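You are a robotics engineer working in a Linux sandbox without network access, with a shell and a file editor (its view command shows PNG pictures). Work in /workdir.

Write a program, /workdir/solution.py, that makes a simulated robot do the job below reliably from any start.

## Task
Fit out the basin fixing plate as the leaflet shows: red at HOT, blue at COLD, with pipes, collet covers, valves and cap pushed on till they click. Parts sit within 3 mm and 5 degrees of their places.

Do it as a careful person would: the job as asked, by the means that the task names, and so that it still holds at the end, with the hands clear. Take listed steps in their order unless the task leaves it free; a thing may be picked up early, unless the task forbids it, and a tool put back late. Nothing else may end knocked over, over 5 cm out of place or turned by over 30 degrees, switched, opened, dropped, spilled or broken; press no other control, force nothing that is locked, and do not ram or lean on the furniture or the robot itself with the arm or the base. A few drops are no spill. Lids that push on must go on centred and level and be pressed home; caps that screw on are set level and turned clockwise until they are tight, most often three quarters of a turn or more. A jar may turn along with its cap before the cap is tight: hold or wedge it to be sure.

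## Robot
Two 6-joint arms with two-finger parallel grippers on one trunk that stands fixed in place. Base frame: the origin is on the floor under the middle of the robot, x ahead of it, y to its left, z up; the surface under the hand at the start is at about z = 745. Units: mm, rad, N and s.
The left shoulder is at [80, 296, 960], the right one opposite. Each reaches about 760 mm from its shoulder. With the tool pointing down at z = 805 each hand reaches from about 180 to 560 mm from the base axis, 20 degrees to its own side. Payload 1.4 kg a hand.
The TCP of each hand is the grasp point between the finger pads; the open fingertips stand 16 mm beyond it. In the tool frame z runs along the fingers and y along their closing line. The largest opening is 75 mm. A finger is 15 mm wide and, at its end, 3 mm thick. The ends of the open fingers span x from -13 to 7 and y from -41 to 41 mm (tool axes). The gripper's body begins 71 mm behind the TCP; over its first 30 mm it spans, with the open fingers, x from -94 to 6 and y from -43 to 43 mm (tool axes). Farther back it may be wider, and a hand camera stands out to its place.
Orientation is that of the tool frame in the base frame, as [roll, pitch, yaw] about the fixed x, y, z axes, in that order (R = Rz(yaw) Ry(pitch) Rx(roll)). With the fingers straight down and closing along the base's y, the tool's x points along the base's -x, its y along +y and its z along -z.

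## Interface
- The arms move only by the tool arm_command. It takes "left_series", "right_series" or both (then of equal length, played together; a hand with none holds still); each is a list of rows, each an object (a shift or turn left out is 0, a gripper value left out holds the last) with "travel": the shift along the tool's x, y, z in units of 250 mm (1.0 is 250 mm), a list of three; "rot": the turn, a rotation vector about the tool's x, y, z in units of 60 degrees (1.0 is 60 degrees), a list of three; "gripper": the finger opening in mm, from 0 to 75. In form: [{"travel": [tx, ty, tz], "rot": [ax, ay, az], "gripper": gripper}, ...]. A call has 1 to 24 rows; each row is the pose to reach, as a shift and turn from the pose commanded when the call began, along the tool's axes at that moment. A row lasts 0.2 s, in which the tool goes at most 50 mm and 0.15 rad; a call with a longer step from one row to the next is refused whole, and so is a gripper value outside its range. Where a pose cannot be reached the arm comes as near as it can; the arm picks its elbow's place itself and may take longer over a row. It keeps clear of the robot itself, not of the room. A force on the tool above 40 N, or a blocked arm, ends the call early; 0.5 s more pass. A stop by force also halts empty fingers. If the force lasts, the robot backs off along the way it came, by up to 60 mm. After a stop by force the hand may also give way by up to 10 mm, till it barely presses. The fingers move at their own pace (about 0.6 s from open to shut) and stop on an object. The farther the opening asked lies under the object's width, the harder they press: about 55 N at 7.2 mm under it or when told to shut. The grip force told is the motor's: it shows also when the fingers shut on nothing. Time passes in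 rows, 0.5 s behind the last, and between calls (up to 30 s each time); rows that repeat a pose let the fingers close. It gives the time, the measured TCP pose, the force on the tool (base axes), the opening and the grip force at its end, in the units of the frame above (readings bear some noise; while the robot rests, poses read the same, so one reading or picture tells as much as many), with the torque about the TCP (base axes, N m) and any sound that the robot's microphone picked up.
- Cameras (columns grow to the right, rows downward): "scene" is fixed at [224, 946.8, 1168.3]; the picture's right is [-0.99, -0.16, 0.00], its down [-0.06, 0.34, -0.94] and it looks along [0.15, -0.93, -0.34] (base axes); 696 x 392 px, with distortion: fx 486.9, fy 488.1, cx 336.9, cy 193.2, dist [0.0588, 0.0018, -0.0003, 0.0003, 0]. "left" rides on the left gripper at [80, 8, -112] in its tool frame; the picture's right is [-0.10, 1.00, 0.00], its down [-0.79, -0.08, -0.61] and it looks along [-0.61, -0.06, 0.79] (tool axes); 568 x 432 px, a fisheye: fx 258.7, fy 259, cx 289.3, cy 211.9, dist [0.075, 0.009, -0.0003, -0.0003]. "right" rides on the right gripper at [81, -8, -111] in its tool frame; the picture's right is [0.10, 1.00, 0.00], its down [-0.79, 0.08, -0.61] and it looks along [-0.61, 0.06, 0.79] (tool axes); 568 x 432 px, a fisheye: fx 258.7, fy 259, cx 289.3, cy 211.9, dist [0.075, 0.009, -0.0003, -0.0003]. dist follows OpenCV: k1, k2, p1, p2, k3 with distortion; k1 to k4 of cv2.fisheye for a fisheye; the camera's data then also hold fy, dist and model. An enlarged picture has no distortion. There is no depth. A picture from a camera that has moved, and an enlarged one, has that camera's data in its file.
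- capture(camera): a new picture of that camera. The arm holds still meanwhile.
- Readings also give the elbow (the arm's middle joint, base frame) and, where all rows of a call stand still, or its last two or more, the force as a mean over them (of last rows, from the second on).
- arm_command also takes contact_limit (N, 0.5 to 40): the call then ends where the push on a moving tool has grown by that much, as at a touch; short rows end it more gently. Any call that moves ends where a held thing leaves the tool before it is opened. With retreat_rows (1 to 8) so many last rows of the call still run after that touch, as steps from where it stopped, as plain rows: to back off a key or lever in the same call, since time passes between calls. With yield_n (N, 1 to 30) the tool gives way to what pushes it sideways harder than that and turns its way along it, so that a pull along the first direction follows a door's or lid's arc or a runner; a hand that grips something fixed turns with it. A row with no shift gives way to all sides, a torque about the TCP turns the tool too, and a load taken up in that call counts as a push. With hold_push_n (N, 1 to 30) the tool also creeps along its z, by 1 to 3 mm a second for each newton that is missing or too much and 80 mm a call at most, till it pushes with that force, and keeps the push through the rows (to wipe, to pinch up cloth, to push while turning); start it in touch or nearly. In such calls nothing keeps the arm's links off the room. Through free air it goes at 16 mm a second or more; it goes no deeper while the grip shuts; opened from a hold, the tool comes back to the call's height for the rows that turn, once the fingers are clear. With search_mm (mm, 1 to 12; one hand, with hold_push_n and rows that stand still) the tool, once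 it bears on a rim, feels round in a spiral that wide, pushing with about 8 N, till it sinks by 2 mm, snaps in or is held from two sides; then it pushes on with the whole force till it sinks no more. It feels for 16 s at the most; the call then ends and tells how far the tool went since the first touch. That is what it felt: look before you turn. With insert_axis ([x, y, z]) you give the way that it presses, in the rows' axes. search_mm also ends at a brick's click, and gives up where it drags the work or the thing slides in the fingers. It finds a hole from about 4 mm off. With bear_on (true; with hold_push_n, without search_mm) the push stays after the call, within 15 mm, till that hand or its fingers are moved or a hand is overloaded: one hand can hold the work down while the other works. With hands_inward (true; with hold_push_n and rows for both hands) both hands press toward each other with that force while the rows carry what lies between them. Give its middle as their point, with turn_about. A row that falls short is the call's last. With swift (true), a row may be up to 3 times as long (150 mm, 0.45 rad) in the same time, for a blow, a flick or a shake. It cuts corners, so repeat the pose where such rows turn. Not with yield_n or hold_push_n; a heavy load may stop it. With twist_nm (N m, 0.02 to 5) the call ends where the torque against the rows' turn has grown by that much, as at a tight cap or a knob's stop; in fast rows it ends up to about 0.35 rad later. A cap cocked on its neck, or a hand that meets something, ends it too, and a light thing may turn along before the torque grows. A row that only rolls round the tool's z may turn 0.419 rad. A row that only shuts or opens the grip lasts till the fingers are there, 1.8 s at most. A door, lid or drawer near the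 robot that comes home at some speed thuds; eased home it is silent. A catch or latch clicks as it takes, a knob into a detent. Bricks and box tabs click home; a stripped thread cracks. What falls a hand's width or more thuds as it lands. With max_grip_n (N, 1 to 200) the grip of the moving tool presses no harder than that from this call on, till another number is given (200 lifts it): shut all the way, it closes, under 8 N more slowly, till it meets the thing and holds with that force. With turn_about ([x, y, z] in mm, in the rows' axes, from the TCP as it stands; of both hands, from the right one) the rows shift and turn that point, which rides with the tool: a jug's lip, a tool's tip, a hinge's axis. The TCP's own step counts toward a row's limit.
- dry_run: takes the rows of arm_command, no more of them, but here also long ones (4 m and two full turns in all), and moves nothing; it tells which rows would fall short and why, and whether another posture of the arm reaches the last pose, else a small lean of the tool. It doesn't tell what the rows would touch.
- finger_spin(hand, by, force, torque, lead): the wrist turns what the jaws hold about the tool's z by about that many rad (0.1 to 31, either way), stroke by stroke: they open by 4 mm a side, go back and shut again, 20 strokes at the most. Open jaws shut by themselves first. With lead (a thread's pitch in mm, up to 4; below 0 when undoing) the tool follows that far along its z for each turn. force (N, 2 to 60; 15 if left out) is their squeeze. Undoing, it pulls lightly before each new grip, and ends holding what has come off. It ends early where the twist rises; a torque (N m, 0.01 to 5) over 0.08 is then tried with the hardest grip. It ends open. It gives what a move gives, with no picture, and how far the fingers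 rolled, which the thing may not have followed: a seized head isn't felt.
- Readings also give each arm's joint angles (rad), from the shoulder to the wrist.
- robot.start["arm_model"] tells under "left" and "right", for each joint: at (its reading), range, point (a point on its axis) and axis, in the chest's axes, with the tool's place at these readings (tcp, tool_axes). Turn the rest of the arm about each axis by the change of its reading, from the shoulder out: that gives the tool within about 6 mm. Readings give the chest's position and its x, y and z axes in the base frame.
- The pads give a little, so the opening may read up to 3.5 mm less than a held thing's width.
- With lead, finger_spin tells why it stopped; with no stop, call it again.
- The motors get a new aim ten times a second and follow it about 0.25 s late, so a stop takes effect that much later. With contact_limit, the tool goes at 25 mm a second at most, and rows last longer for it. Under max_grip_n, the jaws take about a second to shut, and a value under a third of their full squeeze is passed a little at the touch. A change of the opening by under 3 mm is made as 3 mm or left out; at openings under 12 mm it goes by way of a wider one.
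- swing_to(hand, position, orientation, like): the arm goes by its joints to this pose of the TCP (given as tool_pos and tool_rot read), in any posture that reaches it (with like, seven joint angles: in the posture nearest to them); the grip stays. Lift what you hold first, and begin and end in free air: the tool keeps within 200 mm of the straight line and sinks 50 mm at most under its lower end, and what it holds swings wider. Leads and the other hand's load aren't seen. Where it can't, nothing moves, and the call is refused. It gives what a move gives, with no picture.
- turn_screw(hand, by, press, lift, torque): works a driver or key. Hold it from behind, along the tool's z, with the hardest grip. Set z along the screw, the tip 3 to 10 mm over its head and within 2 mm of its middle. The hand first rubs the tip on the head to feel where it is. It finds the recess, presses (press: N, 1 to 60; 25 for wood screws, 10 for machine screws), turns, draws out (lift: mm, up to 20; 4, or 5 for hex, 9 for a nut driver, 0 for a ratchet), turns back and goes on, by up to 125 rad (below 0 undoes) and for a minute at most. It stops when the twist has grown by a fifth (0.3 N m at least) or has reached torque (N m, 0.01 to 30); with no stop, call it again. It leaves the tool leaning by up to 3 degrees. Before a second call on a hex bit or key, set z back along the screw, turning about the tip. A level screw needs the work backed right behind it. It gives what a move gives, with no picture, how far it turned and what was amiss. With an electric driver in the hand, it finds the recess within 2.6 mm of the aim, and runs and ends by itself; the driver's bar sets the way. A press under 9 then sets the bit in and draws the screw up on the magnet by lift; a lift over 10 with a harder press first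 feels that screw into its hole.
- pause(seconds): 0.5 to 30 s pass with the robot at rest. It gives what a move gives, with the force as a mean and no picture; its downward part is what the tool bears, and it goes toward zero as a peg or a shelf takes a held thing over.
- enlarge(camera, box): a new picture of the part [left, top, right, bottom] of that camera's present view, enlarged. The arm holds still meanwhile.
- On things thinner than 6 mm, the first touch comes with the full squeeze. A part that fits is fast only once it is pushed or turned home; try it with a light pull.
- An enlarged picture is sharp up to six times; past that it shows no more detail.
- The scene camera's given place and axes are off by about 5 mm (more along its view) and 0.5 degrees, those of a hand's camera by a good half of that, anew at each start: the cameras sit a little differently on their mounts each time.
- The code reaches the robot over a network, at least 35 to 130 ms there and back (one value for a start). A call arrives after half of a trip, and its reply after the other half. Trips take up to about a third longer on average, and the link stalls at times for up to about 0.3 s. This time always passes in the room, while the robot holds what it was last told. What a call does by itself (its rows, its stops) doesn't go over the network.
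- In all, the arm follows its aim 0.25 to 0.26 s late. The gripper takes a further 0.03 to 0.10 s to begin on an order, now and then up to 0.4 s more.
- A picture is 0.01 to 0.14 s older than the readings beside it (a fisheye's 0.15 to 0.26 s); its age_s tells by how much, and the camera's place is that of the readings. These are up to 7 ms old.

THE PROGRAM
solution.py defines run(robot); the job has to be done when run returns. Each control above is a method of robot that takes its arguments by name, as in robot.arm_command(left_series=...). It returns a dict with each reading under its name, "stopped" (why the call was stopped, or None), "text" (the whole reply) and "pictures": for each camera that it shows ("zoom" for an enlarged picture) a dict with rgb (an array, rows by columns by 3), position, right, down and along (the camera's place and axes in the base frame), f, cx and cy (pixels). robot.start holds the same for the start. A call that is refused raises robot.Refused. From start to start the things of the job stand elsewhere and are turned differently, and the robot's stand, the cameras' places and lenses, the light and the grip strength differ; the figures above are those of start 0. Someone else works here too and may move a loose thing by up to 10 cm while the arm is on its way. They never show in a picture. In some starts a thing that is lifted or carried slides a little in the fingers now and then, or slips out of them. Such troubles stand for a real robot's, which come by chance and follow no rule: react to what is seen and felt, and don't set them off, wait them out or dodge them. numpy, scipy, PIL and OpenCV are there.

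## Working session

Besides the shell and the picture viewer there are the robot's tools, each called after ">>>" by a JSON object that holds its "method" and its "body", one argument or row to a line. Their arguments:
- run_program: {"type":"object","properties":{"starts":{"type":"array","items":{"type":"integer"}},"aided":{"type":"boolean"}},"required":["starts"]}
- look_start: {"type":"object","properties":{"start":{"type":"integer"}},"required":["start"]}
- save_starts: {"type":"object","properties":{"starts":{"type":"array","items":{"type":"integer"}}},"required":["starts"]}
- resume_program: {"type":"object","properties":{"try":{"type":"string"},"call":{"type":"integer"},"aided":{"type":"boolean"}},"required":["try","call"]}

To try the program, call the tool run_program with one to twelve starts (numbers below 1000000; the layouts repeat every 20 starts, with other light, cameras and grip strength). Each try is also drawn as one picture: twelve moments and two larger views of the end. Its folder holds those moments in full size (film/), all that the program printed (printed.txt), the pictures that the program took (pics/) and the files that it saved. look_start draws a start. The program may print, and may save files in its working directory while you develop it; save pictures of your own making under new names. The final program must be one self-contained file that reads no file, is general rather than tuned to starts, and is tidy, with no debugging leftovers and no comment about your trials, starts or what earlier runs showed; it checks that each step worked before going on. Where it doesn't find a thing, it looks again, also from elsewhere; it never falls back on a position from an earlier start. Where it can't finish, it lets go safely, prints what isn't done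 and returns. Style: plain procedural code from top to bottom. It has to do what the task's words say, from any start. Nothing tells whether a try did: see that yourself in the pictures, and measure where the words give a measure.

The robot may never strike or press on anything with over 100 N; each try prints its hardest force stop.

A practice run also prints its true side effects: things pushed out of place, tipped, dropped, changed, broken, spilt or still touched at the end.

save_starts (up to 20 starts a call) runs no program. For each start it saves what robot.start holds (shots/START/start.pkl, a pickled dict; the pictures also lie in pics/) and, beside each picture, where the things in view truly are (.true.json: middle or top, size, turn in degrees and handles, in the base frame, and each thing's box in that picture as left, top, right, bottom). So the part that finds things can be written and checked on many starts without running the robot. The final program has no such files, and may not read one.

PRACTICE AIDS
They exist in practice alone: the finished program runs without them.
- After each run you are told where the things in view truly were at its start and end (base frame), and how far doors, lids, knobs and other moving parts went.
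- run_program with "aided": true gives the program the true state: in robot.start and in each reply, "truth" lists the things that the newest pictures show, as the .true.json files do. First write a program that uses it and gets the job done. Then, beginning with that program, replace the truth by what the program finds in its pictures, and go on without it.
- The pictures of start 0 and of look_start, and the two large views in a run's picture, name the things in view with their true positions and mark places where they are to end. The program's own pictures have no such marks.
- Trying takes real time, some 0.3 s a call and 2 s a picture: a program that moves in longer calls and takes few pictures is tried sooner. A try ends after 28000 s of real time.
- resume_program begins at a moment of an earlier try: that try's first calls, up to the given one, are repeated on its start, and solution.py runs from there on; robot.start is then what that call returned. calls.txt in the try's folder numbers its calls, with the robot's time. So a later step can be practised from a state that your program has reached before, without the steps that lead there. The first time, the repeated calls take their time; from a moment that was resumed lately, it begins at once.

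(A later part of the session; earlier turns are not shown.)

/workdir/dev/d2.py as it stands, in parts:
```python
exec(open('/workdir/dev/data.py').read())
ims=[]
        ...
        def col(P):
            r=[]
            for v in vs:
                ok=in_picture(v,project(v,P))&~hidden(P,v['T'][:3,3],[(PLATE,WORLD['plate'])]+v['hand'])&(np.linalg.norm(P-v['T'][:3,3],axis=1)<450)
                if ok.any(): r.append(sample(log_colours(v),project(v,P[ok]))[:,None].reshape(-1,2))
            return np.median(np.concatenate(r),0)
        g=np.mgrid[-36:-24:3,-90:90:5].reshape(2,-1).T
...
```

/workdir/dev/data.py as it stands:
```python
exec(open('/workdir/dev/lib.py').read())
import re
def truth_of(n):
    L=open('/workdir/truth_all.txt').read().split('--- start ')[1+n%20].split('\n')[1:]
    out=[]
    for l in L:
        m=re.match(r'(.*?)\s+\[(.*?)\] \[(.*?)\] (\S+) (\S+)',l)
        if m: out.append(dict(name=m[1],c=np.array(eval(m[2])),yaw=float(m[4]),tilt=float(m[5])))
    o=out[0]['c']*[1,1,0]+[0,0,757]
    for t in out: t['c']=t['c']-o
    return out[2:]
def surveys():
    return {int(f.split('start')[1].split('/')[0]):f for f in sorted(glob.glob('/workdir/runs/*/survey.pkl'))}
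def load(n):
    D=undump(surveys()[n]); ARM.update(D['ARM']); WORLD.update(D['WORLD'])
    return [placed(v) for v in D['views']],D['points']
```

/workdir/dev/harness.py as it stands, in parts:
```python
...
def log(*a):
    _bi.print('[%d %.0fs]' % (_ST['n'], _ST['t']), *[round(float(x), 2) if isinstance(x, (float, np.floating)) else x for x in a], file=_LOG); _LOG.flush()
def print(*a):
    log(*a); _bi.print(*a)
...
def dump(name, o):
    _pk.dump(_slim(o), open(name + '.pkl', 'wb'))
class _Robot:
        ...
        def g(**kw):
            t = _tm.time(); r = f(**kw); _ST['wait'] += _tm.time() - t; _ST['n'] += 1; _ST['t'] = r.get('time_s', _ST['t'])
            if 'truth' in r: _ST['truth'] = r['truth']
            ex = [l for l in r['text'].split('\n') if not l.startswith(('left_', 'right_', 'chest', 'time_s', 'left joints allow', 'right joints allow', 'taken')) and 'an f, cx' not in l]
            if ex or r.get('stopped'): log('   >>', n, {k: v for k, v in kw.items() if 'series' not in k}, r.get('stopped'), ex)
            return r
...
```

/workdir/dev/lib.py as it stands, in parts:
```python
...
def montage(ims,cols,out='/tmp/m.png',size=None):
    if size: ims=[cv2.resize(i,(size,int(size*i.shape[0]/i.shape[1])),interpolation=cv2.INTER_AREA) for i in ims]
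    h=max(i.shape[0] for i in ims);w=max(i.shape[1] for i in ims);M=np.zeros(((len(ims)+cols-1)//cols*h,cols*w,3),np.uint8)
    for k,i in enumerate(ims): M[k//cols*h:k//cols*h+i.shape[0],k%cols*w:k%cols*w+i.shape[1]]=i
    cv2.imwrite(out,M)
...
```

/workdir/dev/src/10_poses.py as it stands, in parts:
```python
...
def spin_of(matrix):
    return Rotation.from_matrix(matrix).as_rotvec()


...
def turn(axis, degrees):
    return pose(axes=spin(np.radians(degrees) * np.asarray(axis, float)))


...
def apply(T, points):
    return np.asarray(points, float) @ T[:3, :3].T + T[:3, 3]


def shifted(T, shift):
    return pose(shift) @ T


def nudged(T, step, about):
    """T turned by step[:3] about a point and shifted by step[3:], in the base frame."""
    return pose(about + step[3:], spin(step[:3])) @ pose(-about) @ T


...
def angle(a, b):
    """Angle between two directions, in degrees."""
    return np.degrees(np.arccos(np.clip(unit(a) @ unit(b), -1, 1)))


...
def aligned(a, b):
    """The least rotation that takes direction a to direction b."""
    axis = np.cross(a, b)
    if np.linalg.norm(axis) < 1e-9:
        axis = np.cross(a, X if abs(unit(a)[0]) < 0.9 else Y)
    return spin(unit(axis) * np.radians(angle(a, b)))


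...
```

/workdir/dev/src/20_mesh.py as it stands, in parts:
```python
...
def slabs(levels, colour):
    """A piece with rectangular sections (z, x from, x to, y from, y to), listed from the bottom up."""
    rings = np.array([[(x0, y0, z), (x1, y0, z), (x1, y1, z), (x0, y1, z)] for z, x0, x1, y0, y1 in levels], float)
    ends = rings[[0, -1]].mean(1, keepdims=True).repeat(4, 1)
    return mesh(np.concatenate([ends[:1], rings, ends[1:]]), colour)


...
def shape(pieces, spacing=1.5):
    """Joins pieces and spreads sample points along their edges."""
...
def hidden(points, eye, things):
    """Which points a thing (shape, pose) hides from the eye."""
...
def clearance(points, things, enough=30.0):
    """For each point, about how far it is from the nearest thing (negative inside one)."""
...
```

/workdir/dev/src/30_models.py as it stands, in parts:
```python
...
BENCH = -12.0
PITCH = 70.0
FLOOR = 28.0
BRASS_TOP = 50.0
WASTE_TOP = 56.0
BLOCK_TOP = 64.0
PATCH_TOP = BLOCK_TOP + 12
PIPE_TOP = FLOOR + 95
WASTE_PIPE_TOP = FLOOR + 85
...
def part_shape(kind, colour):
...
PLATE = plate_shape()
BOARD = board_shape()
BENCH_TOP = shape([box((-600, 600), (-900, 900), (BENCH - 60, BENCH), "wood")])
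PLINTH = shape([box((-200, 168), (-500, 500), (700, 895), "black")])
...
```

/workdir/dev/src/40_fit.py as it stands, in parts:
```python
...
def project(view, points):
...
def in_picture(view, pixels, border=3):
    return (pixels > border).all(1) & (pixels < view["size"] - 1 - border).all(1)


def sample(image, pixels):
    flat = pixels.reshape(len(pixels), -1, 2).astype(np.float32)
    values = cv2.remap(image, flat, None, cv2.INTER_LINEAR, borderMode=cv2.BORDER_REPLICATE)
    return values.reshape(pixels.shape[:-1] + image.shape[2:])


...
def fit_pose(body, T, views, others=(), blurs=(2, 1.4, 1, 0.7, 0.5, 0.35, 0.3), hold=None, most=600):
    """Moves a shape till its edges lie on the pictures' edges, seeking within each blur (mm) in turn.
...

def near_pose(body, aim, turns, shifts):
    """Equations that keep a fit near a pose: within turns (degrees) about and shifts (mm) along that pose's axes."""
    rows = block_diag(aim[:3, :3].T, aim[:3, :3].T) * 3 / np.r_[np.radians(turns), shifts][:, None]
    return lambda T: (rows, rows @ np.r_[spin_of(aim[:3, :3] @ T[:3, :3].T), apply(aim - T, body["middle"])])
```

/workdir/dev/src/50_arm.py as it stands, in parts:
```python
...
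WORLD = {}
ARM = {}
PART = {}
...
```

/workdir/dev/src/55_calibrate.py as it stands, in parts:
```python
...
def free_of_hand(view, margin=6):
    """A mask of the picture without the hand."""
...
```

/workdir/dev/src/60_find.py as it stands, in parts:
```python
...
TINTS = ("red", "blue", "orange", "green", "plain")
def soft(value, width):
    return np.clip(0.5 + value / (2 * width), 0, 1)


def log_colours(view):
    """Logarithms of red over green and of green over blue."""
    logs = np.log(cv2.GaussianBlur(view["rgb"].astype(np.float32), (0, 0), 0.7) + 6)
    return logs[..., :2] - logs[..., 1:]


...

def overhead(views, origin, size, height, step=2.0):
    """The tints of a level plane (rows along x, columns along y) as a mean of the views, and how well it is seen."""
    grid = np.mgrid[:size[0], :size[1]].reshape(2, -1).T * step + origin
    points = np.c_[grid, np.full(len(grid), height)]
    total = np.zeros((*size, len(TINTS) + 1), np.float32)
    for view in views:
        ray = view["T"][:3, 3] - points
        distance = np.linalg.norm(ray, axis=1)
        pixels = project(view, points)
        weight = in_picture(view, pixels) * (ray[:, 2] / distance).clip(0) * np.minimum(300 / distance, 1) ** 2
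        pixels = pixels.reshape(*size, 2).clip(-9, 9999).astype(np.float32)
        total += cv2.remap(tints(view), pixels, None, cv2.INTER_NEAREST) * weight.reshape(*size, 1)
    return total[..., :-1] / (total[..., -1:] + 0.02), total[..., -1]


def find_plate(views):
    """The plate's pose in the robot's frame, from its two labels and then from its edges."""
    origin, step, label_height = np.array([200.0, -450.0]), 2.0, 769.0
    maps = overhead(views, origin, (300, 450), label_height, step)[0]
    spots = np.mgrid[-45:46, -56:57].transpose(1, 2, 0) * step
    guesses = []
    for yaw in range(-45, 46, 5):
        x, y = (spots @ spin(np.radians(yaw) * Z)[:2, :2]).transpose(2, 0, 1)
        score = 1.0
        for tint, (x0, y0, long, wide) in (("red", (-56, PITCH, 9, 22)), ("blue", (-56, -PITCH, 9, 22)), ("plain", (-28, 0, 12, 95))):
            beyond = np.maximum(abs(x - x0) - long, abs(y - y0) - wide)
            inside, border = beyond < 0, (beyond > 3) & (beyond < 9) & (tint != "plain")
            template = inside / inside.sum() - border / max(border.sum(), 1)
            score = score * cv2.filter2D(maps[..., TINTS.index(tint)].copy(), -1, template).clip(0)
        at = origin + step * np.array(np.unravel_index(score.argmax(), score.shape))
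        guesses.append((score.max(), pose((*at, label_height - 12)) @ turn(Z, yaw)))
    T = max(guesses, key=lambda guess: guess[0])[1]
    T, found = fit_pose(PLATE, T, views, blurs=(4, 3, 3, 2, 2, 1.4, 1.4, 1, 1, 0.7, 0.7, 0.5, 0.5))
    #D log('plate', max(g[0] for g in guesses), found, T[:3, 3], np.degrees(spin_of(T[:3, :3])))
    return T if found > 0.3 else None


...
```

```bash
cd /workdir && sed -i 's/return np.median(np.concatenate(r),0)/return np.median(np.concatenate(r),0) if r else np.full(2,np.nan)/' dev/d2.py && python3 dev/d2.py
```

```text
0 l steel [0.03 0.03] fing [ 0.01 -0.01] board [0.23 0.31] bench [0.11 0.2 ] green [-0.15  0.13] red [1.19 0.17] blue [-0.42 -0.55] or [0.33 0.01]
0 r steel [0.05 0.02] fing [-0.02 -0.02] board [0.2  0.28] bench [0.07 0.14] green [nan nan] red [1.07 0.08] blue [-0.57 -0.67] or [0.65 0.68]
15 l steel [-0.06  0.02] fing [0.01 0.04] board [0.21 0.32] bench [0.08 0.19] green [-0.16  0.13] red [1.19 0.26] blue [-0.38 -0.51] or [nan nan]
15 r steel [0.05 0.13] fing [-0.01 -0.01] board [0.19 0.27] bench [0.06 0.11] green [-0.19  0.09] red [1.09 0.11] blue [-0.54 -0.64] or [0.6  0.58]
21 l steel [0.02 0.02] fing [0.02 0.03] board [0.24 0.32] bench [0.12 0.21] green [-0.15  0.13] red [1.21 0.22] blue [-0.28 -0.45] or [nan nan]
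21 r steel [0.   0.04] fing [-0.02 -0.02] board [0.22 0.28] bench [0.08 0.13] green [nan nan] red [1.07 0.1 ] blue [-0.56 -0.63] or [0.6  0.53]
22 l steel [0.08 0.09] fing [0.   0.03] board [0.22 0.3 ] bench [0.08 0.17] green [-0.18  0.12] red [1.22 0.22] blue [-0.43 -0.49] or [nan nan]
22 r steel [0.09 0.13] fing [-0.01 -0.  ] board [0.21 0.27] bench [0.07 0.12] green [nan nan] red [1.05 0.11] blue [-0.55 -0.63] or [0.62 0.58]
23 l steel [0.03 0.04] fing [ 0.01 -0.01] board [0.23 0.31] bench [0.1  0.19] green [-0.17  0.12] red [1.24 0.21] blue [-0.46 -0.55] or [nan nan]
23 r steel [0.05 0.05] fing [-0.02 -0.03] board [0.21 0.28] bench [0.07 0.14] green [-0.18  0.1 ] red [1.11 0.11] blue [-0.55 -0.65] or [0.62 0.5 ]
24 l steel [0.06 0.06] fing [0.01 0.01] board [0.23 0.3 ] bench [0.09 0.19] green [-0.17  0.12] red [1.23 0.19] blue [-0.4  -0.55] or [nan nan]
24 r steel [0.05 0.11] fing [-0.   -0.02] board [0.21 0.28] bench [0.08 0.14] green [nan nan] red [1.07 0.08] blue [-0.55 -0.64] or [0.62 0.55]
25 l steel [-0.05 -0.01] fing [0.01 0.01] board [0.25 0.32] bench [0.12 0.2 ] green [-0.15  0.12] red [1.27 0.2 ] blue [nan nan] or [nan nan]
25 r steel [-0.01  0.04] fing [-0.02 -0.04] board [0.22 0.28] bench [0.08 0.15] green [-0.18  0.09] red [1.12 0.11] blue [-0.55 -0.68] or [nan nan]
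26 l steel [0.04 0.03] fing [ 0. -0.] board [0.23 0.32] bench [0.11 0.21] green [-0.15  0.14] red [1.22 0.16] blue [-0.32 -0.48] or [nan nan]
26 r steel [0.01 0.01] fing [-0.01 -0.01] board [0.23 0.3 ] bench [0.11 0.19] green [nan nan] red [1.05 0.1 ] blue [-0.55 -0.64] or [0.67 0.58]
28 l steel [0.04 0.05] fing [0.02 0.  ] board [0.24 0.31] bench [0.12 0.21] green [-0.17  0.13] red [1.21 0.19] blue [-0.38 -0.5 ] or [nan nan]
28 r steel [0.12 0.1 ] fing [-0.01 -0.04] board [0.22 0.28] bench [0.07 0.12] green [nan nan] red [nan nan] blue [-0.53 -0.67] or [0.66 0.74]
29 l steel [0.04 0.04] fing [ 0.01 -0.01] board [0.22 0.29] bench [0.1  0.19] green [-0.17  0.11] red [1.22 0.21] blue [-0.37 -0.54] or [nan nan]
29 r steel [-0.    0.03] fing [-0.03 -0.03] board [0.21 0.27] bench [0.07 0.13] green [-0.18  0.08] red [1.15 0.11] blue [-0.55 -0.66] or [0.66 0.6 ]
30 l steel [-0.02 -0.04] fing [0.02 0.04] board [0.27 0.34] bench [0.15 0.23] green [-0.13  0.16] red [1.23 0.27] blue [-0.39 -0.47] or [nan nan]
30 r steel [-0.  0.] fing [-0.01  0.01] board [0.24 0.31] bench [0.12 0.17] green [-0.15  0.13] red [1.13 0.13] blue [-0.59 -0.61] or [0.65 0.57]
31 l steel [0.08 0.05] fing [0.02 0.02] board [0.24 0.33] bench [0.1  0.21] green [-0.17  0.14] red [1.26 0.26] blue [-0.33 -0.49] or [nan nan]
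31 r steel [0.02 0.05] fing [-0.01 -0.02] board [0.21 0.28] bench [0.06 0.13] green [-0.18  0.1 ] red [1.11 0.11] blue [-0.54 -0.63] or [0.61 0.55]
32 l steel [-0.03 -0.03] fing [0.03 0.03] board [0.24 0.33] bench [0.12 0.21] green [-0.13  0.14] red [1.27 0.21] blue [-0.46 -0.55] or [nan nan]
32 r steel [-0.  0.] fing [-0.02 -0.02] board [0.22 0.29] bench [0.07 0.14] green [nan nan] red [1.09 0.08] blue [-0.57 -0.64] or [0.61 0.55]
```

```bash
cd /workdir && cat > dev/d3.py <<'E'
exec(open('/workdir/dev/data.py').read())
def tints(view):
    if "tints" not in view:
        logs = log_colours(view)
        a, b = (logs - np.median(logs[(free_of_hand(view, 0) == 0) & (view["rgb"].min(2) > 20)], axis=0)).transpose(2, 0, 1)
        maps = [soft(a - b - 0.4, 0.15) * soft(a - 0.45, 0.1), soft(-a - b - 0.45, 0.15),
                soft(a - 0.45, 0.06) * soft(b - 0.38, 0.06) * soft(0.45 - a + b, 0.15),
                soft(b - a - 0.19, 0.05) * soft(-a - 0.06, 0.04) * soft(b + 0.05, 0.05),
                soft(0.15 - a - b, 0.07) * soft(0.3 + a + b, 0.1) * soft(0.17 - abs(a - b), 0.05), np.ones_like(a)]
        view["tints"] = np.stack(maps, 2) * (free_of_hand(view, 2) > 0)[..., None]
    return view["tints"]
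ims=[]
C=np.array([[0,0,255],[255,60,0],[0,160,255],[0,200,0],[255,255,255]])
for n in list(surveys())[1:13]:
    views,points=load(n)
    m,w=overhead(views,np.array([-340,-560.]),(260,560),6.)
    im=(m@C).clip(0,255).astype(np.uint8); im[w<0.3]|=np.uint8([60,0,60]); im=np.ascontiguousarray(im[::-1,::-1]); cv2.putText(im,str(n),(5,20),0,.6,(0,255,255))
    for t in truth_of(n): cv2.circle(im,(int(559-(t['c'][1]+560)/2),int(259-(t['c'][0]+340)/2)),2,(0,255,0),-1)
    ims.append(im)
montage(ims,3)
E
rm -f /tmp/m.png; python3 dev/d3.py
```

```text
(no output)
```

View /tmp/m.png

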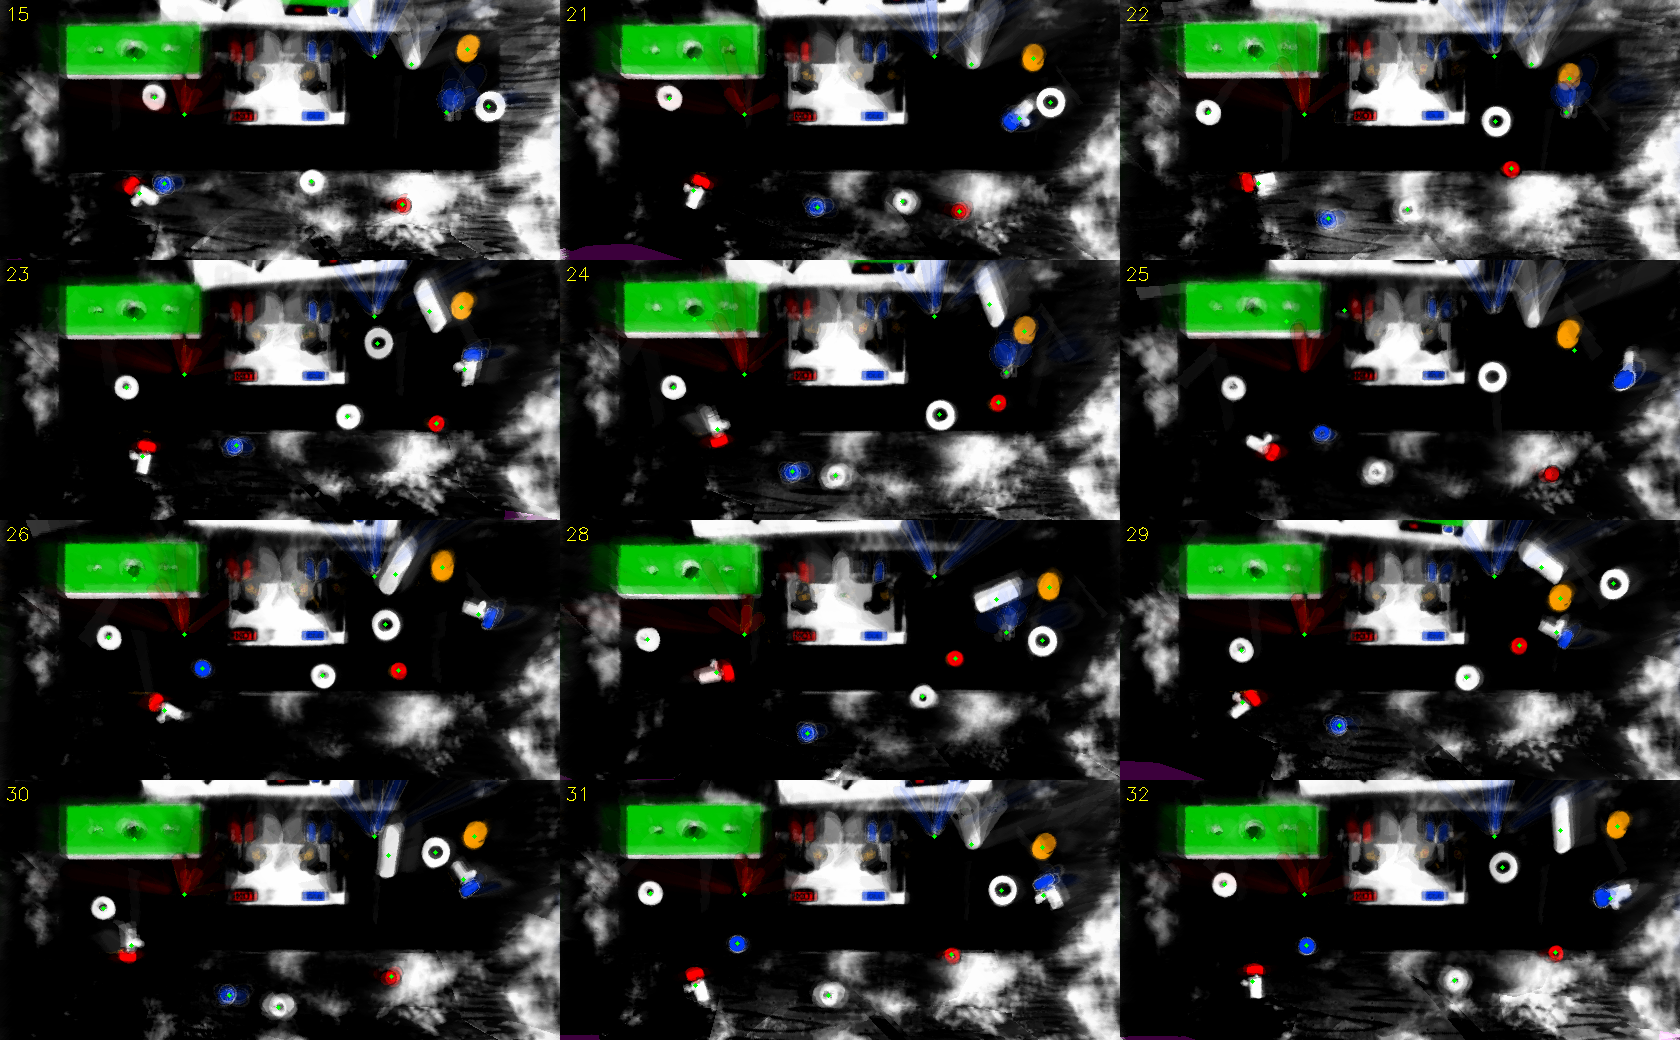

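```bash
cd /workdir && grep -A3 -- '--- start 5$' truth_all.txt; grep -c "basin fixing" truth_all.txt; cat > dev/d4.py <<'E'
exec(open('/workdir/dev/data.py').read())
ims=[]
for n in list(surveys())[1:13]:
    p=pickle.load(open(surveys()[n],'rb'))['points']
    im=np.zeros((260,560,3),np.uint8)
    for x,y,z in p:
        if z>12 and -340<x<400:
            cv2.circle(im,(int(200-y/3),int(140-x/3)),1,(0,255,255),-1)
        if abs(y)<500: cv2.circle(im,(int(440+x/3),int(200-z/3)),0,(255,255,255),-1)
    cv2.putText(im,str(n),(5,20),0,.6,(0,255,255)); ims.append(im)
    s=p[(p[:,0]>115)&(p[:,2]>10)&(p[:,0]<400)&(abs(p[:,1])<450)]
    w=np.ones(len(s))
    for k in range(20):
        c=np.linalg.lstsq(w[:,None]*np.c_[s[:,1:],np.ones(len(s))],w*s[:,0],rcond=None)[0]; r=np.c_[s[:,1:],np.ones(len(s))]@c-s[:,0]; w=1/np.sqrt(1+(r/2)**2)
    i=s[abs(r)<3]; print(n,len(s),len(i),c,i.min(0),i.max(0))
montage(ims,3)
E
rm -f /tmp/m.png; python3 dev/d4.py
```

```text
--- start 5
chrome pipe rose       [336.0, 15.0, 751.0] [50.0, 50.0, 12.0] 62.0 0 slr 
chrome pipe rose       [502.0, 301.0, 763.0] [50.0, 50.0, 12.0] 2.0 0 slr 
cold collet cover      [414.0, 124.0, 758.0] [30.0, 30.0, 10.0] 128.0 40 slr 
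17
15 296 276 [  0.03   0.58 151.34] [ 151.05 -169.13   10.15] [301.18 227.9  251.72]
21 277 263 [ -0.03   0.57 170.14] [ 177.28 -244.68   15.3 ] [314.34 143.66 251.97]
22 210 187 [  0.05   0.57 176.32] [ 185.61 -106.35   11.14] [330.17 300.26 251.63]
23 249 236 [ -0.1    0.58 160.01] [ 160.92 -233.89   11.56] [305.76 175.64 246.97]
24 317 303 [ -0.01   0.58 153.24] [ 161.07 -183.6    11.78] [295.46 218.6  251.39]
25 303 290 [  0.03   0.58 178.02] [ 187.98 -148.4    11.79] [327.58 246.73 250.41]
26 260 252 [  0.07   0.58 183.41] [ 186.03 -229.92   11.43] [335.5  175.32 250.78]
28 342 319 [ -0.05   0.57 178.34] [ 174.98 -110.51   10.9 ] [314.69 293.38 251.92]
29 282 266 [  0.11   0.58 161.04] [ 163.41 -166.93   12.67] [329.61 224.38 250.6 ]
30 216 198 [ -0.01   0.57 169.49] [ 174.44 -133.23   10.29] [307.31 260.88 242.08]
31 257 251 [ -0.06   0.58 158.37] [ 165.18 -285.74   11.85] [303.27 107.73 246.25]
32 306 283 [ -0.05   0.57 178.66] [ 184.67 -202.59   12.55] [318.08 190.08 250.88]
```

View /tmp/m.png

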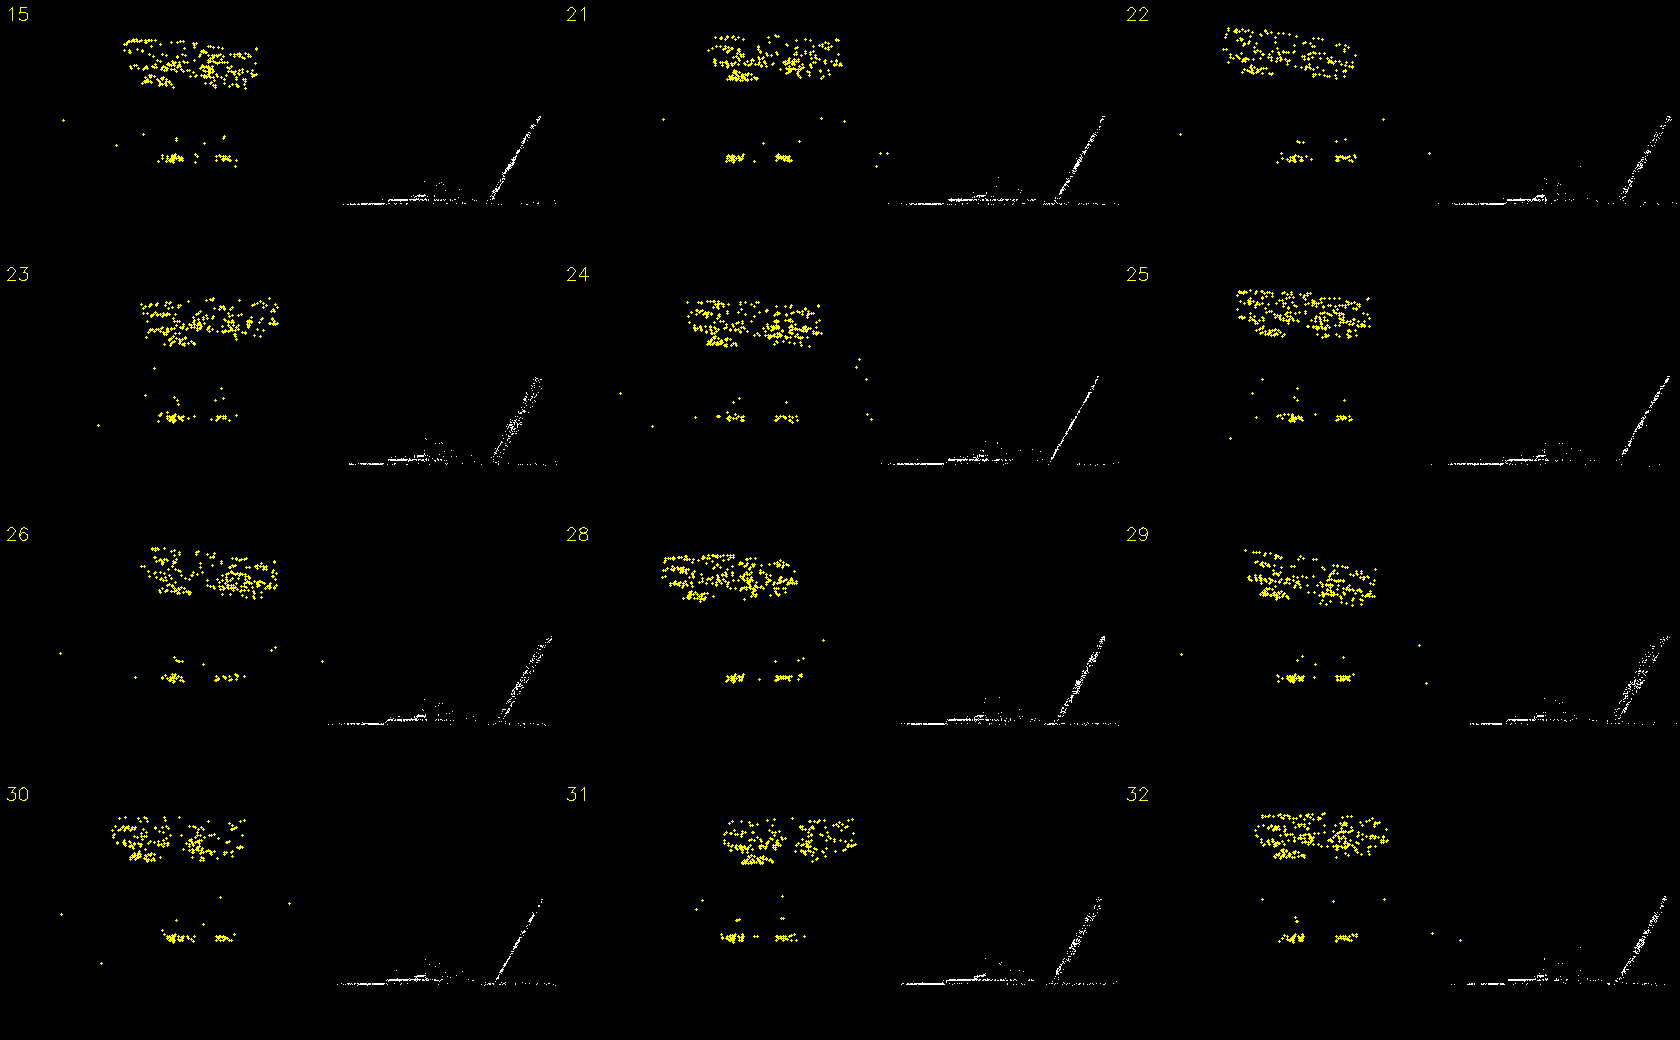

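```bash
cd /workdir && python3 - <<'E'
import re
s=open('dev/data.py').read()
s=s.replace("""    o=out[0]['c']*[1,1,0]+[0,0,757]
    for t in out: t['c']=t['c']-o
    return out[2:]""","""    p=[t for t in out if t['name']=='hot tail pipe']; o=p[0]['c']-[-50,190,50] if p else [t for t in out if t['name']=='cold tail pipe'][0]['c']-[65,-190,50]
    for t in out: t['c']=t['c']-o
    return [t for t in out if 'basin' not in t['name']]""")
open('dev/data.py','w').write(s)

s=open('dev/src/60_find.py').read()
a=s.index('def log_colours'); b=s.index('def overhead')
s=s[:a]+'''def tints(view):
    """For each pixel how much it is of each tint, and last whether it shows anything but the hand."""
    if "tints" not in view:
        a, b = (log_colours(view["rgb"]) - ARM[view["camera"]]["cast"]).transpose(2, 0, 1)
        maps = [soft(a - b - 0.4, 0.15) * soft(a - 0.45, 0.1), soft(-a - b - 0.45, 0.15),
                soft(a - 0.45, 0.06) * soft(b - 0.38, 0.06) * soft(0.45 - a + b, 0.15),
                soft(b - a - 0.19, 0.05) * soft(-a - 0.06, 0.04) * soft(b + 0.05, 0.05),
                soft(0.15 - a - b, 0.07) * soft(0.3 + a + b, 0.1) * soft(0.17 - abs(a - b), 0.05), np.ones_like(a)]
        view["tints"] = np.stack(maps, 2) * (free_of_hand(view, 2) > 0)[..., None]
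    return view["tints"]


def tint_of(hull):
    return TINTS.index(hull["colour"] if hull["colour"] in TINTS else "plain")


'''+s[b:]
s=s.replace('''def tints(view):''','''def log_colours(rgb):
    """Logarithms of red over green and of green over blue."""
    logs = np.log(cv2.GaussianBlur(rgb.astype(np.float32), (0, 0), 0.7) + 6)
    return logs[..., :2] - logs[..., 1:]


def learn_casts(views):
    """Each camera's colour cast, from the grey fingers in its pictures."""
    for hand, arm in ARM.items():
        arm["cast"] = np.median(np.concatenate([log_colours(v["rgb"])[(free_of_hand(v, 0) == 0) & (v["rgb"].min(2) > 20)]
                                                for v in views if v["camera"] == hand]), axis=0)


def tints(view):''')
s=s.replace('''    T = max(guesses, key=lambda guess: guess[0])[1]
    T, found = fit_pose(PLATE, T, views, blurs=(4, 3, 3, 2, 2, 1.4, 1.4, 1, 1, 0.7, 0.7, 0.5, 0.5))
    #D log('plate', max(g[0] for g in guesses), found, T[:3, 3], np.degrees(spin_of(T[:3, :3])))
    return T if found > 0.3 else None
''','''    for score, T in sorted(guesses, key=lambda guess: -guess[0])[:6]:
        T, found = fit_pose(PLATE, T, views, blurs=(4, 3, 3, 2, 2, 1.4, 1.4, 1, 1, 0.7, 0.7, 0.5, 0.5))
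        #D log('plate', score, found, T[:3, 3], np.degrees(spin_of(T[:3, :3])))
        if found > 0.33:
            return T
    return None
''')
s+='''

def find_leaflet(points):
    """The leaflet with its stand as an obstacle, from the feature points on its slanted face."""
    points = points[(points[:, 0] > 115) & (points[:, 0] < 420) & (abs(points[:, 1]) < 450) & (points[:, 2] > 10)]
    if len(points) < 30:
        return []
    rows, weight = np.c_[points[:, 1:], np.ones(len(points))], np.ones((len(points), 1))
    for _ in range(20):
        plane = np.linalg.lstsq(weight * rows, weight[:, 0] * points[:, 0], rcond=None)[0]
        weight = 1 / np.hypot(1, (rows @ plane - points[:, 0]) / 2)[:, None]
    face = points[weight[:, 0] > 0.5]
    middle, half, top = (face[:, 1].max() + face[:, 1].min()) / 2, np.ptp(face[:, 1]) / 2 + 30, face[:, 2].max() + 25
    back = plane[1] * top + 15
    body = shape([slabs([(z, plane[1] * z - 3, back, -half, half) for z in (BENCH, top)], "white")])
    return [(body, pose((plane[0] * middle + plane[2], middle, 0)) @ turn(Z, -np.degrees(np.arctan(plane[0]))))]
'''
open('dev/src/60_find.py','w').write(s)

s=open('dev/src/40_fit.py').read()
a=s.index('def near_pose')
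s=s[:a]+'''def near_pose(body, aim, turns, shifts, axes=np.eye(3)):
    """Equations that keep a fit near a pose: within turns (degrees) about and shifts (mm) along the given axes."""
    rows = block_diag(axes.T, axes.T) * 3 / np.r_[np.radians(turns), shifts][:, None]
    return lambda T: (rows, rows @ np.r_[spin_of(aim[:3, :3] @ T[:3, :3].T), apply(aim - T, body["middle"])])
'''
open('dev/src/40_fit.py','w').write(s)
E
cat > dev/src/35_kit.py <<'E'

# In the leaflet's order: name, kind, colour, place across the plate, height of the part's foot when it is home,
# and the height at which the foot meets what it goes into or over.
KIT = [("red pipe", "pipe", "red", PITCH, FLOOR, BRASS_TOP),
       ("blue pipe", "pipe", "blue", -PITCH, FLOOR, BRASS_TOP),
       ("red collet cover", "cover", "red", PITCH, BRASS_TOP, PIPE_TOP),
       ("blue collet cover", "cover", "blue", -PITCH, BRASS_TOP, PIPE_TOP),
       ("waste pipe", "waste", "grey", 0, FLOOR, WASTE_TOP),
       ("patch", "patch", "green", 0, BLOCK_TOP, PIPE_TOP),
       ("hot rose", "rose", "chrome", PITCH, PATCH_TOP, PIPE_TOP),
       ("cold rose", "rose", "chrome", -PITCH, PATCH_TOP, PIPE_TOP),
       ("collar", "collar", "white", 0, PATCH_TOP, WASTE_PIPE_TOP),
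       ("red valve", "valve", "red", PITCH, PIPE_TOP - 20, PIPE_TOP),
       ("blue valve", "valve", "blue", -PITCH, PIPE_TOP - 20, PIPE_TOP),
       ("cap", "cap", "orange", 0, WASTE_PIPE_TOP - 17, WASTE_PIPE_TOP)]
RINGS = ("cover", "rose", "collar", "cap")
CLICKING = ("pipe", "cover", "waste", "valve", "cap")


def list_parts():
    for name, kind, colour, across, home, entry in KIT:
        PART[name] = dict(name=name, kind=kind, body=part_shape(kind, colour), seat=pose((0, across, home)), entry=entry,
                          pose=None, fitted=False)


def furniture():
    return [(PLATE, WORLD["plate"]), (BOARD, np.eye(4)), (BENCH_TOP, np.eye(4)), (PLINTH, WORLD["base"]), *WORLD["leaflet"]]


def things(*without):
    """The furniture and all parts whose place is known, but for the given ones."""
    return furniture() + [(part["body"], part["pose"]) for part in PART.values()
                          if part["pose"] is not None and not any(part is other for other in without)]
E
cat > dev/src/65_parts.py <<'E'


# ---------------------------------------------------------------- finding the parts

CORNER, CELLS, CELL = np.array([-390.0, -600.0]), (190, 400), 3.0
LAYERS = np.arange(-6.0, 130, 12)
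LEVELS = {0: BENCH, 1: 0.0, 2: 13.0, 3: 28.0, 7: PATCH_TOP}


def rests(kind):
    """The ways in which a part may lie about."""
    if kind == "patch":
        return [turn(Z, yaw) for yaw in range(-90, 90, 10)]
    if kind in RINGS:
        return [np.eye(4)] + [turn(Z, yaw) @ turn(Y, tilt) for tilt in (30, 90) for yaw in range(0, 360, 45)]
    return [np.eye(4)] + [turn(Z, yaw) @ turn(Y, 90) @ turn(Z, 90) for yaw in range(0, 360, 15)]


def variants(part, T):
    """Poses that fill much the same room as T."""
    if part["kind"] == "valve":
        return [T @ turn(Z, roll) for roll in range(0, 360, 45 if T[2, 2] > 0.5 else 90)]
    if part["kind"] == "patch" or abs(T[2, 2]) > 0.5 and part["kind"] not in RINGS:
        return [T]
    return [T, T @ pose(2 * part["body"]["middle"]) @ turn(X, 180)]


def lowest(body, T):
    return apply(T, body["corners"])[:, 2].min()


def footing():
    """For each level, the cells where something can lie on it."""
    grid = np.mgrid[:CELLS[0], :CELLS[1]].reshape(2, -1).T * CELL + CORNER
    patch = PART["patch"]
    solid = furniture() + ([(patch["body"], patch["pose"])] if patch["pose"] is not None else [])
    gaps = [[clearance(np.c_[grid, np.full(len(grid), z)], solid, 12) for z in (level - 3, level + 16)] for level in LEVELS.values()]
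    return {layer: ((below < 0) & (above > 0)).reshape(CELLS) for layer, (below, above) in zip(LEVELS, gaps)}


def likeness(volume, body, T, layer):
    """For each cell, how well the tints round it suit the body with its middle there and its underside in that layer."""
    span = np.arange(-int(body["radius"] / CELL) - 4, int(body["radius"] / CELL) + 5) * CELL
    T = shifted(T, -apply(T, body["middle"]) * (1, 1, 0) - lowest(body, T) * Z)
    heights = np.arange(6, apply(T, body["corners"])[:, 2].max(), 12)[:len(LAYERS) - layer]
    cells = np.stack(np.meshgrid(heights, span, span, indexing="ij"), -1)[..., [1, 2, 0]]
    gaps = {tint: clearance(cells.reshape(-1, 3), [(dict(body, hulls=[h for h in body["hulls"] if tint_of(h) == tint]), T)], 12)
            for tint in {tint_of(hull) for hull in body["hulls"]}}
    score = 0
    for tint, gap in gaps.items():
        inside, shell = gap < 0, (gap < 10) & (np.min(list(gaps.values()), axis=0) > 3)
        template = (inside / max(inside.sum(), 1) - shell / max(shell.sum(), 1)).reshape(cells.shape[:3])
        score += sum(cv2.filter2D(volume[layer + k][tint], -1, sheet) for k, sheet in enumerate(template)) / len(gaps)
    return score


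def guesses(part, volume, ground):
    """Poses at which the tints suggest the part, the likeliest places first."""
    body, peaks = part["body"], []
    taken = [apply(T, other["middle"]) for other, T in things(part)[len(furniture()):] if other["radius"] < 100]
    for layer, level in LEVELS.items():
        room = cv2.dilate(ground[layer].astype(np.uint8), np.ones((9, 9), np.uint8))
        for at in taken:
            cv2.circle(room, tuple(int(v) for v in (at[:2] - CORNER)[::-1] / CELL), 6, 0, -1)
        for T in rests(part["kind"]) if room.any() else ():
            score = likeness(volume, body, T, layer) * room
            for cell in np.argwhere((score == cv2.dilate(score, np.ones((15, 15), np.uint8))) & (score > 0.15)):
                at = np.r_[CORNER + CELL * cell - apply(T, body["middle"])[:2], level - lowest(body, T)]
                peaks.append((score[tuple(cell)], cell, shifted(T, at)))
    chosen = []
    for score, cell, T in sorted(peaks, key=lambda peak: -peak[0]):
        if sum(abs(cell - other).max() < 8 for _, other, _ in chosen) < 3 and score > 0.5 * (chosen[0][0] if chosen else 0):
            chosen.append((score, cell, T))
    return [T for _, _, T in chosen[:15]]


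def best_views(views, body, T, others, count=6):
    """The views that show most of a body, and from nearest."""
    points = apply(T, body["corners"][::3])
    worth = [(in_picture(v, project(v, points)) & ~hidden(points, v["T"][:3, 3], others + v["hand"])).mean()
             / np.linalg.norm(points.mean(0) - v["T"][:3, 3]) for v in views]
    return [views[k] for k in np.argsort(worth)[::-1][:count] if worth[k] > 0]


def colour_match(views, body, T, others):
    """How far a body at T has its own colours in the views (0 to 1)."""
    shares = {}
    for view in views:
        for hull in body["hulls"]:
            points = apply(T, hull["middle"] + 0.8 * (hull["corners"] - hull["middle"]))
            pixels = project(view, points)
            shown = in_picture(view, pixels) & ~hidden(points, view["T"][:3, 3], others + view["hand"])
            if shown.any() and hull["radius"] > 15:
                shares.setdefault(tint_of(hull), []).extend(sample(tints(view)[..., tint_of(hull)].copy(), pixels[shown]))
    return np.mean([np.mean(values) for values in shares.values()]) if shares else 0.0


def laid_flat(part, T):
    """T made level and set down, if it nearly is so on the bench or the board."""
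    body = part["body"]
    flat = nudged(T, np.r_[spin_of(aligned(T[:3, 2], np.sign(T[2, 2]) * Z)), 0, 0, 0], apply(T, body["middle"]))
    for level in (BENCH, 0):
        if abs(T[2, 2]) > 0.99 and abs(lowest(body, flat) - level) < 1.6:
            return shifted(flat, (level - lowest(body, flat)) * Z)
    return T


def spot(part, views, volume, ground):
    """The part's pose from the views, or None."""
    body, others, fits = part["body"], things(part), []
    for guess in guesses(part, volume, ground):
        near = best_views(views, body, guess, others)
        hold = near_pose(body, guess, (20, 20, 30), (10, 10, 4))
        rough = fit_pose(body, guess, near, others, (3, 2.5, 2, 1.4), hold, 150)[0]
        colours = colour_match(near, body, rough, others)
        for T in variants(part, rough) if colours > 0.35 else ():
            T, found = fit_pose(body, T, near, others, (1.4, 1, 0.7, 0.5, 0.5), near_pose(body, T, (20, 20, 30), (10, 10, 4)), 150)
            if clearance(apply(T, body["corners"]), others).min() > -5 or T[2, 2] > 0.98 and part["kind"] in ("pipe", "waste", "valve"):
                fits.append((found * min(colours + 0.3, 1), T))
    #D log('spot', part['name'], [(round(float(s), 2), apply(T, body['middle']).round().astype(int).tolist(), round(angle(T[:3, 2], Z))) for s, T in sorted(fits, key=lambda f: -f[0])[:4]])
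    score, T = max(fits, key=lambda fit: fit[0], default=(0, None))
    return laid_flat(part, T) if score > 0.3 else None


def spot_all(parts, views):
    volume = [np.ascontiguousarray(overhead(views, CORNER, CELLS, z, CELL)[0].transpose(2, 0, 1)) for z in LAYERS]
    ground = footing()
    for part in sorted(parts, key=lambda part: -part["body"]["radius"]):
        part["pose"] = spot(part, views, volume, ground)
E
cat > dev/d5.py <<'E'
exec(open('/workdir/dev/data.py').read())
import time
NAMES={'red pipe':'hot tail','blue pipe':'cold tail','red collet cover':'hot collet','blue collet cover':'cold collet','waste pipe':'waste tail','patch':'patch','hot rose':'rose','cold rose':'rose','collar':'collar','red valve':'hot stop','blue valve':'cold stop','cap':'test cap'}
V='-v' in sys.argv
if not V: log=lambda *a:0
for n in [int(a) for a in sys.argv[1:] if a!='-v'] or surveys():
    views,points=load(n); t=time.time(); learn_casts(views); WORLD['leaflet']=find_leaflet(points); list_parts()
    spot_all(list(PART.values()),views); out=[]
    for name,p in PART.items():
        tr=[t for t in truth_of(n) if NAMES[name] in t['name']]
        if p['pose'] is None: out.append(name+' MISSING'); continue
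        if not tr: continue
        c=apply(p['pose'],p['body']['middle']); b=min(tr,key=lambda t:np.linalg.norm(t['c']-c)); tilt=angle(p['pose'][:3,2],Z)
        if np.linalg.norm(b['c']-c)>2.5 or abs(tilt-b['tilt'])>4 or V: out.append('%s d=%s tilt %.0f/%.0f'%(name,(c-b['c']).round(1),tilt,b['tilt']))
    print(n,'%.0fs'%(time.time()-t),out,flush=True)
    pickle.dump(dict(ARM=ARM,WORLD=WORLD,PART=PART),open('/tmp/parts_%d.pkl'%n,'wb'))
E
python3 dev/d5.py 23 -v
```

```text
spot patch [(0.76, [60, 291, 23], 0), (0.51, [64, 292, 20], 1), (0.24, [71, 228, 14], 3), (0.18, [66, 353, 22], 6)]
spot red pipe [(0.69, [-50, 190, 52], 1), (0.68, [-50, 190, 53], 1), (0.51, [-50, 191, 45], 1)]
spot blue pipe [(0.61, [66, -191, 50], 0), (0.51, [66, -191, 43], 1), (0.47, [65, -191, 57], 1), (0.19, [-14, -413, 18], 79)]
spot waste pipe [(0.58, [76, -301, 15], 88), (0.58, [76, -301, 15], 88), (0.57, [75, -301, 16], 89), (0.52, [76, -301, 15], 92)]
spot red valve [(0.46, [-214, 276, 2], 84), (0.43, [-214, 275, 2], 83), (0.41, [-216, 271, 9], 84), (0.41, [-217, 264, 3], 84)]
spot blue valve [(0.47, [-39, -372, 13], 83), (0.47, [-39, -371, 15], 83), (0.46, [-39, -371, 15], 82), (0.44, [-41, -383, 14], 82)]
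spot collar [(0.67, [12, -198, 4], 179), (0.64, [12, -197, 5], 1), (0.56, [148, -118, 14], 145), (0.44, [142, -120, 19], 34)]
spot hot rose [(0.66, [-76, 306, 3], 178), (0.66, [-76, 306, 6], 1), (0.64, [-76, 306, 3], 179), (0.62, [-134, -136, 6], 1)]
spot cold rose [(0.62, [-134, -136, 6], 1), (0.57, [-134, -137, 3], 178), (0.52, [-135, -136, 6], 169), (0.49, [-134, -137, 7], 7)]
spot cap [(0.69, [84, -366, 9], 2), (0.61, [85, -366, 9], 178), (0.6, [86, -366, 7], 48)]
spot red collet cover [(0.62, [-148, -315, 5], 179), (0.6, [-148, -315, 6], 2), (0.33, [-194, 263, 6], 77), (0.2, [54, 71, 28], 99)]
spot blue collet cover [(0.7, [-192, 87, -8], 177), (0.61, [-192, 87, -6], 165), (0.6, [-192, 87, -7], 2), (0.57, [-193, 87, -5], 156)]
23 60s ['red pipe d=[0.3 0.4 2.3] tilt 1/0', 'blue pipe d=[ 0.5 -0.6  0.4] tilt 0/0', 'red collet cover d=[-0.4 -0.8  0. ] tilt 180/0', 'blue collet cover d=[-0.4  0.8  0. ] tilt 180/0', 'waste pipe d=[ 0.8 -0.9 -1. ] tilt 88/90', 'patch d=[-0.5  1.2  1.3] tilt 0/0', 'hot rose d=[-0.3  1.1 -3.5] tilt 178/0', 'cold rose d=[-0.2 -0.1  0. ] tilt 0/0', 'collar d=[ 0.2 -0.6 -1.4] tilt 179/0', 'red valve d=[ 0.   1.8 -0.4] tilt 84/85', 'blue valve d=[ 0.9 -1.6 -1.2] tilt 83/85', 'cap d=[ 0.3 -1.6  0. ] tilt 0/0']
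```

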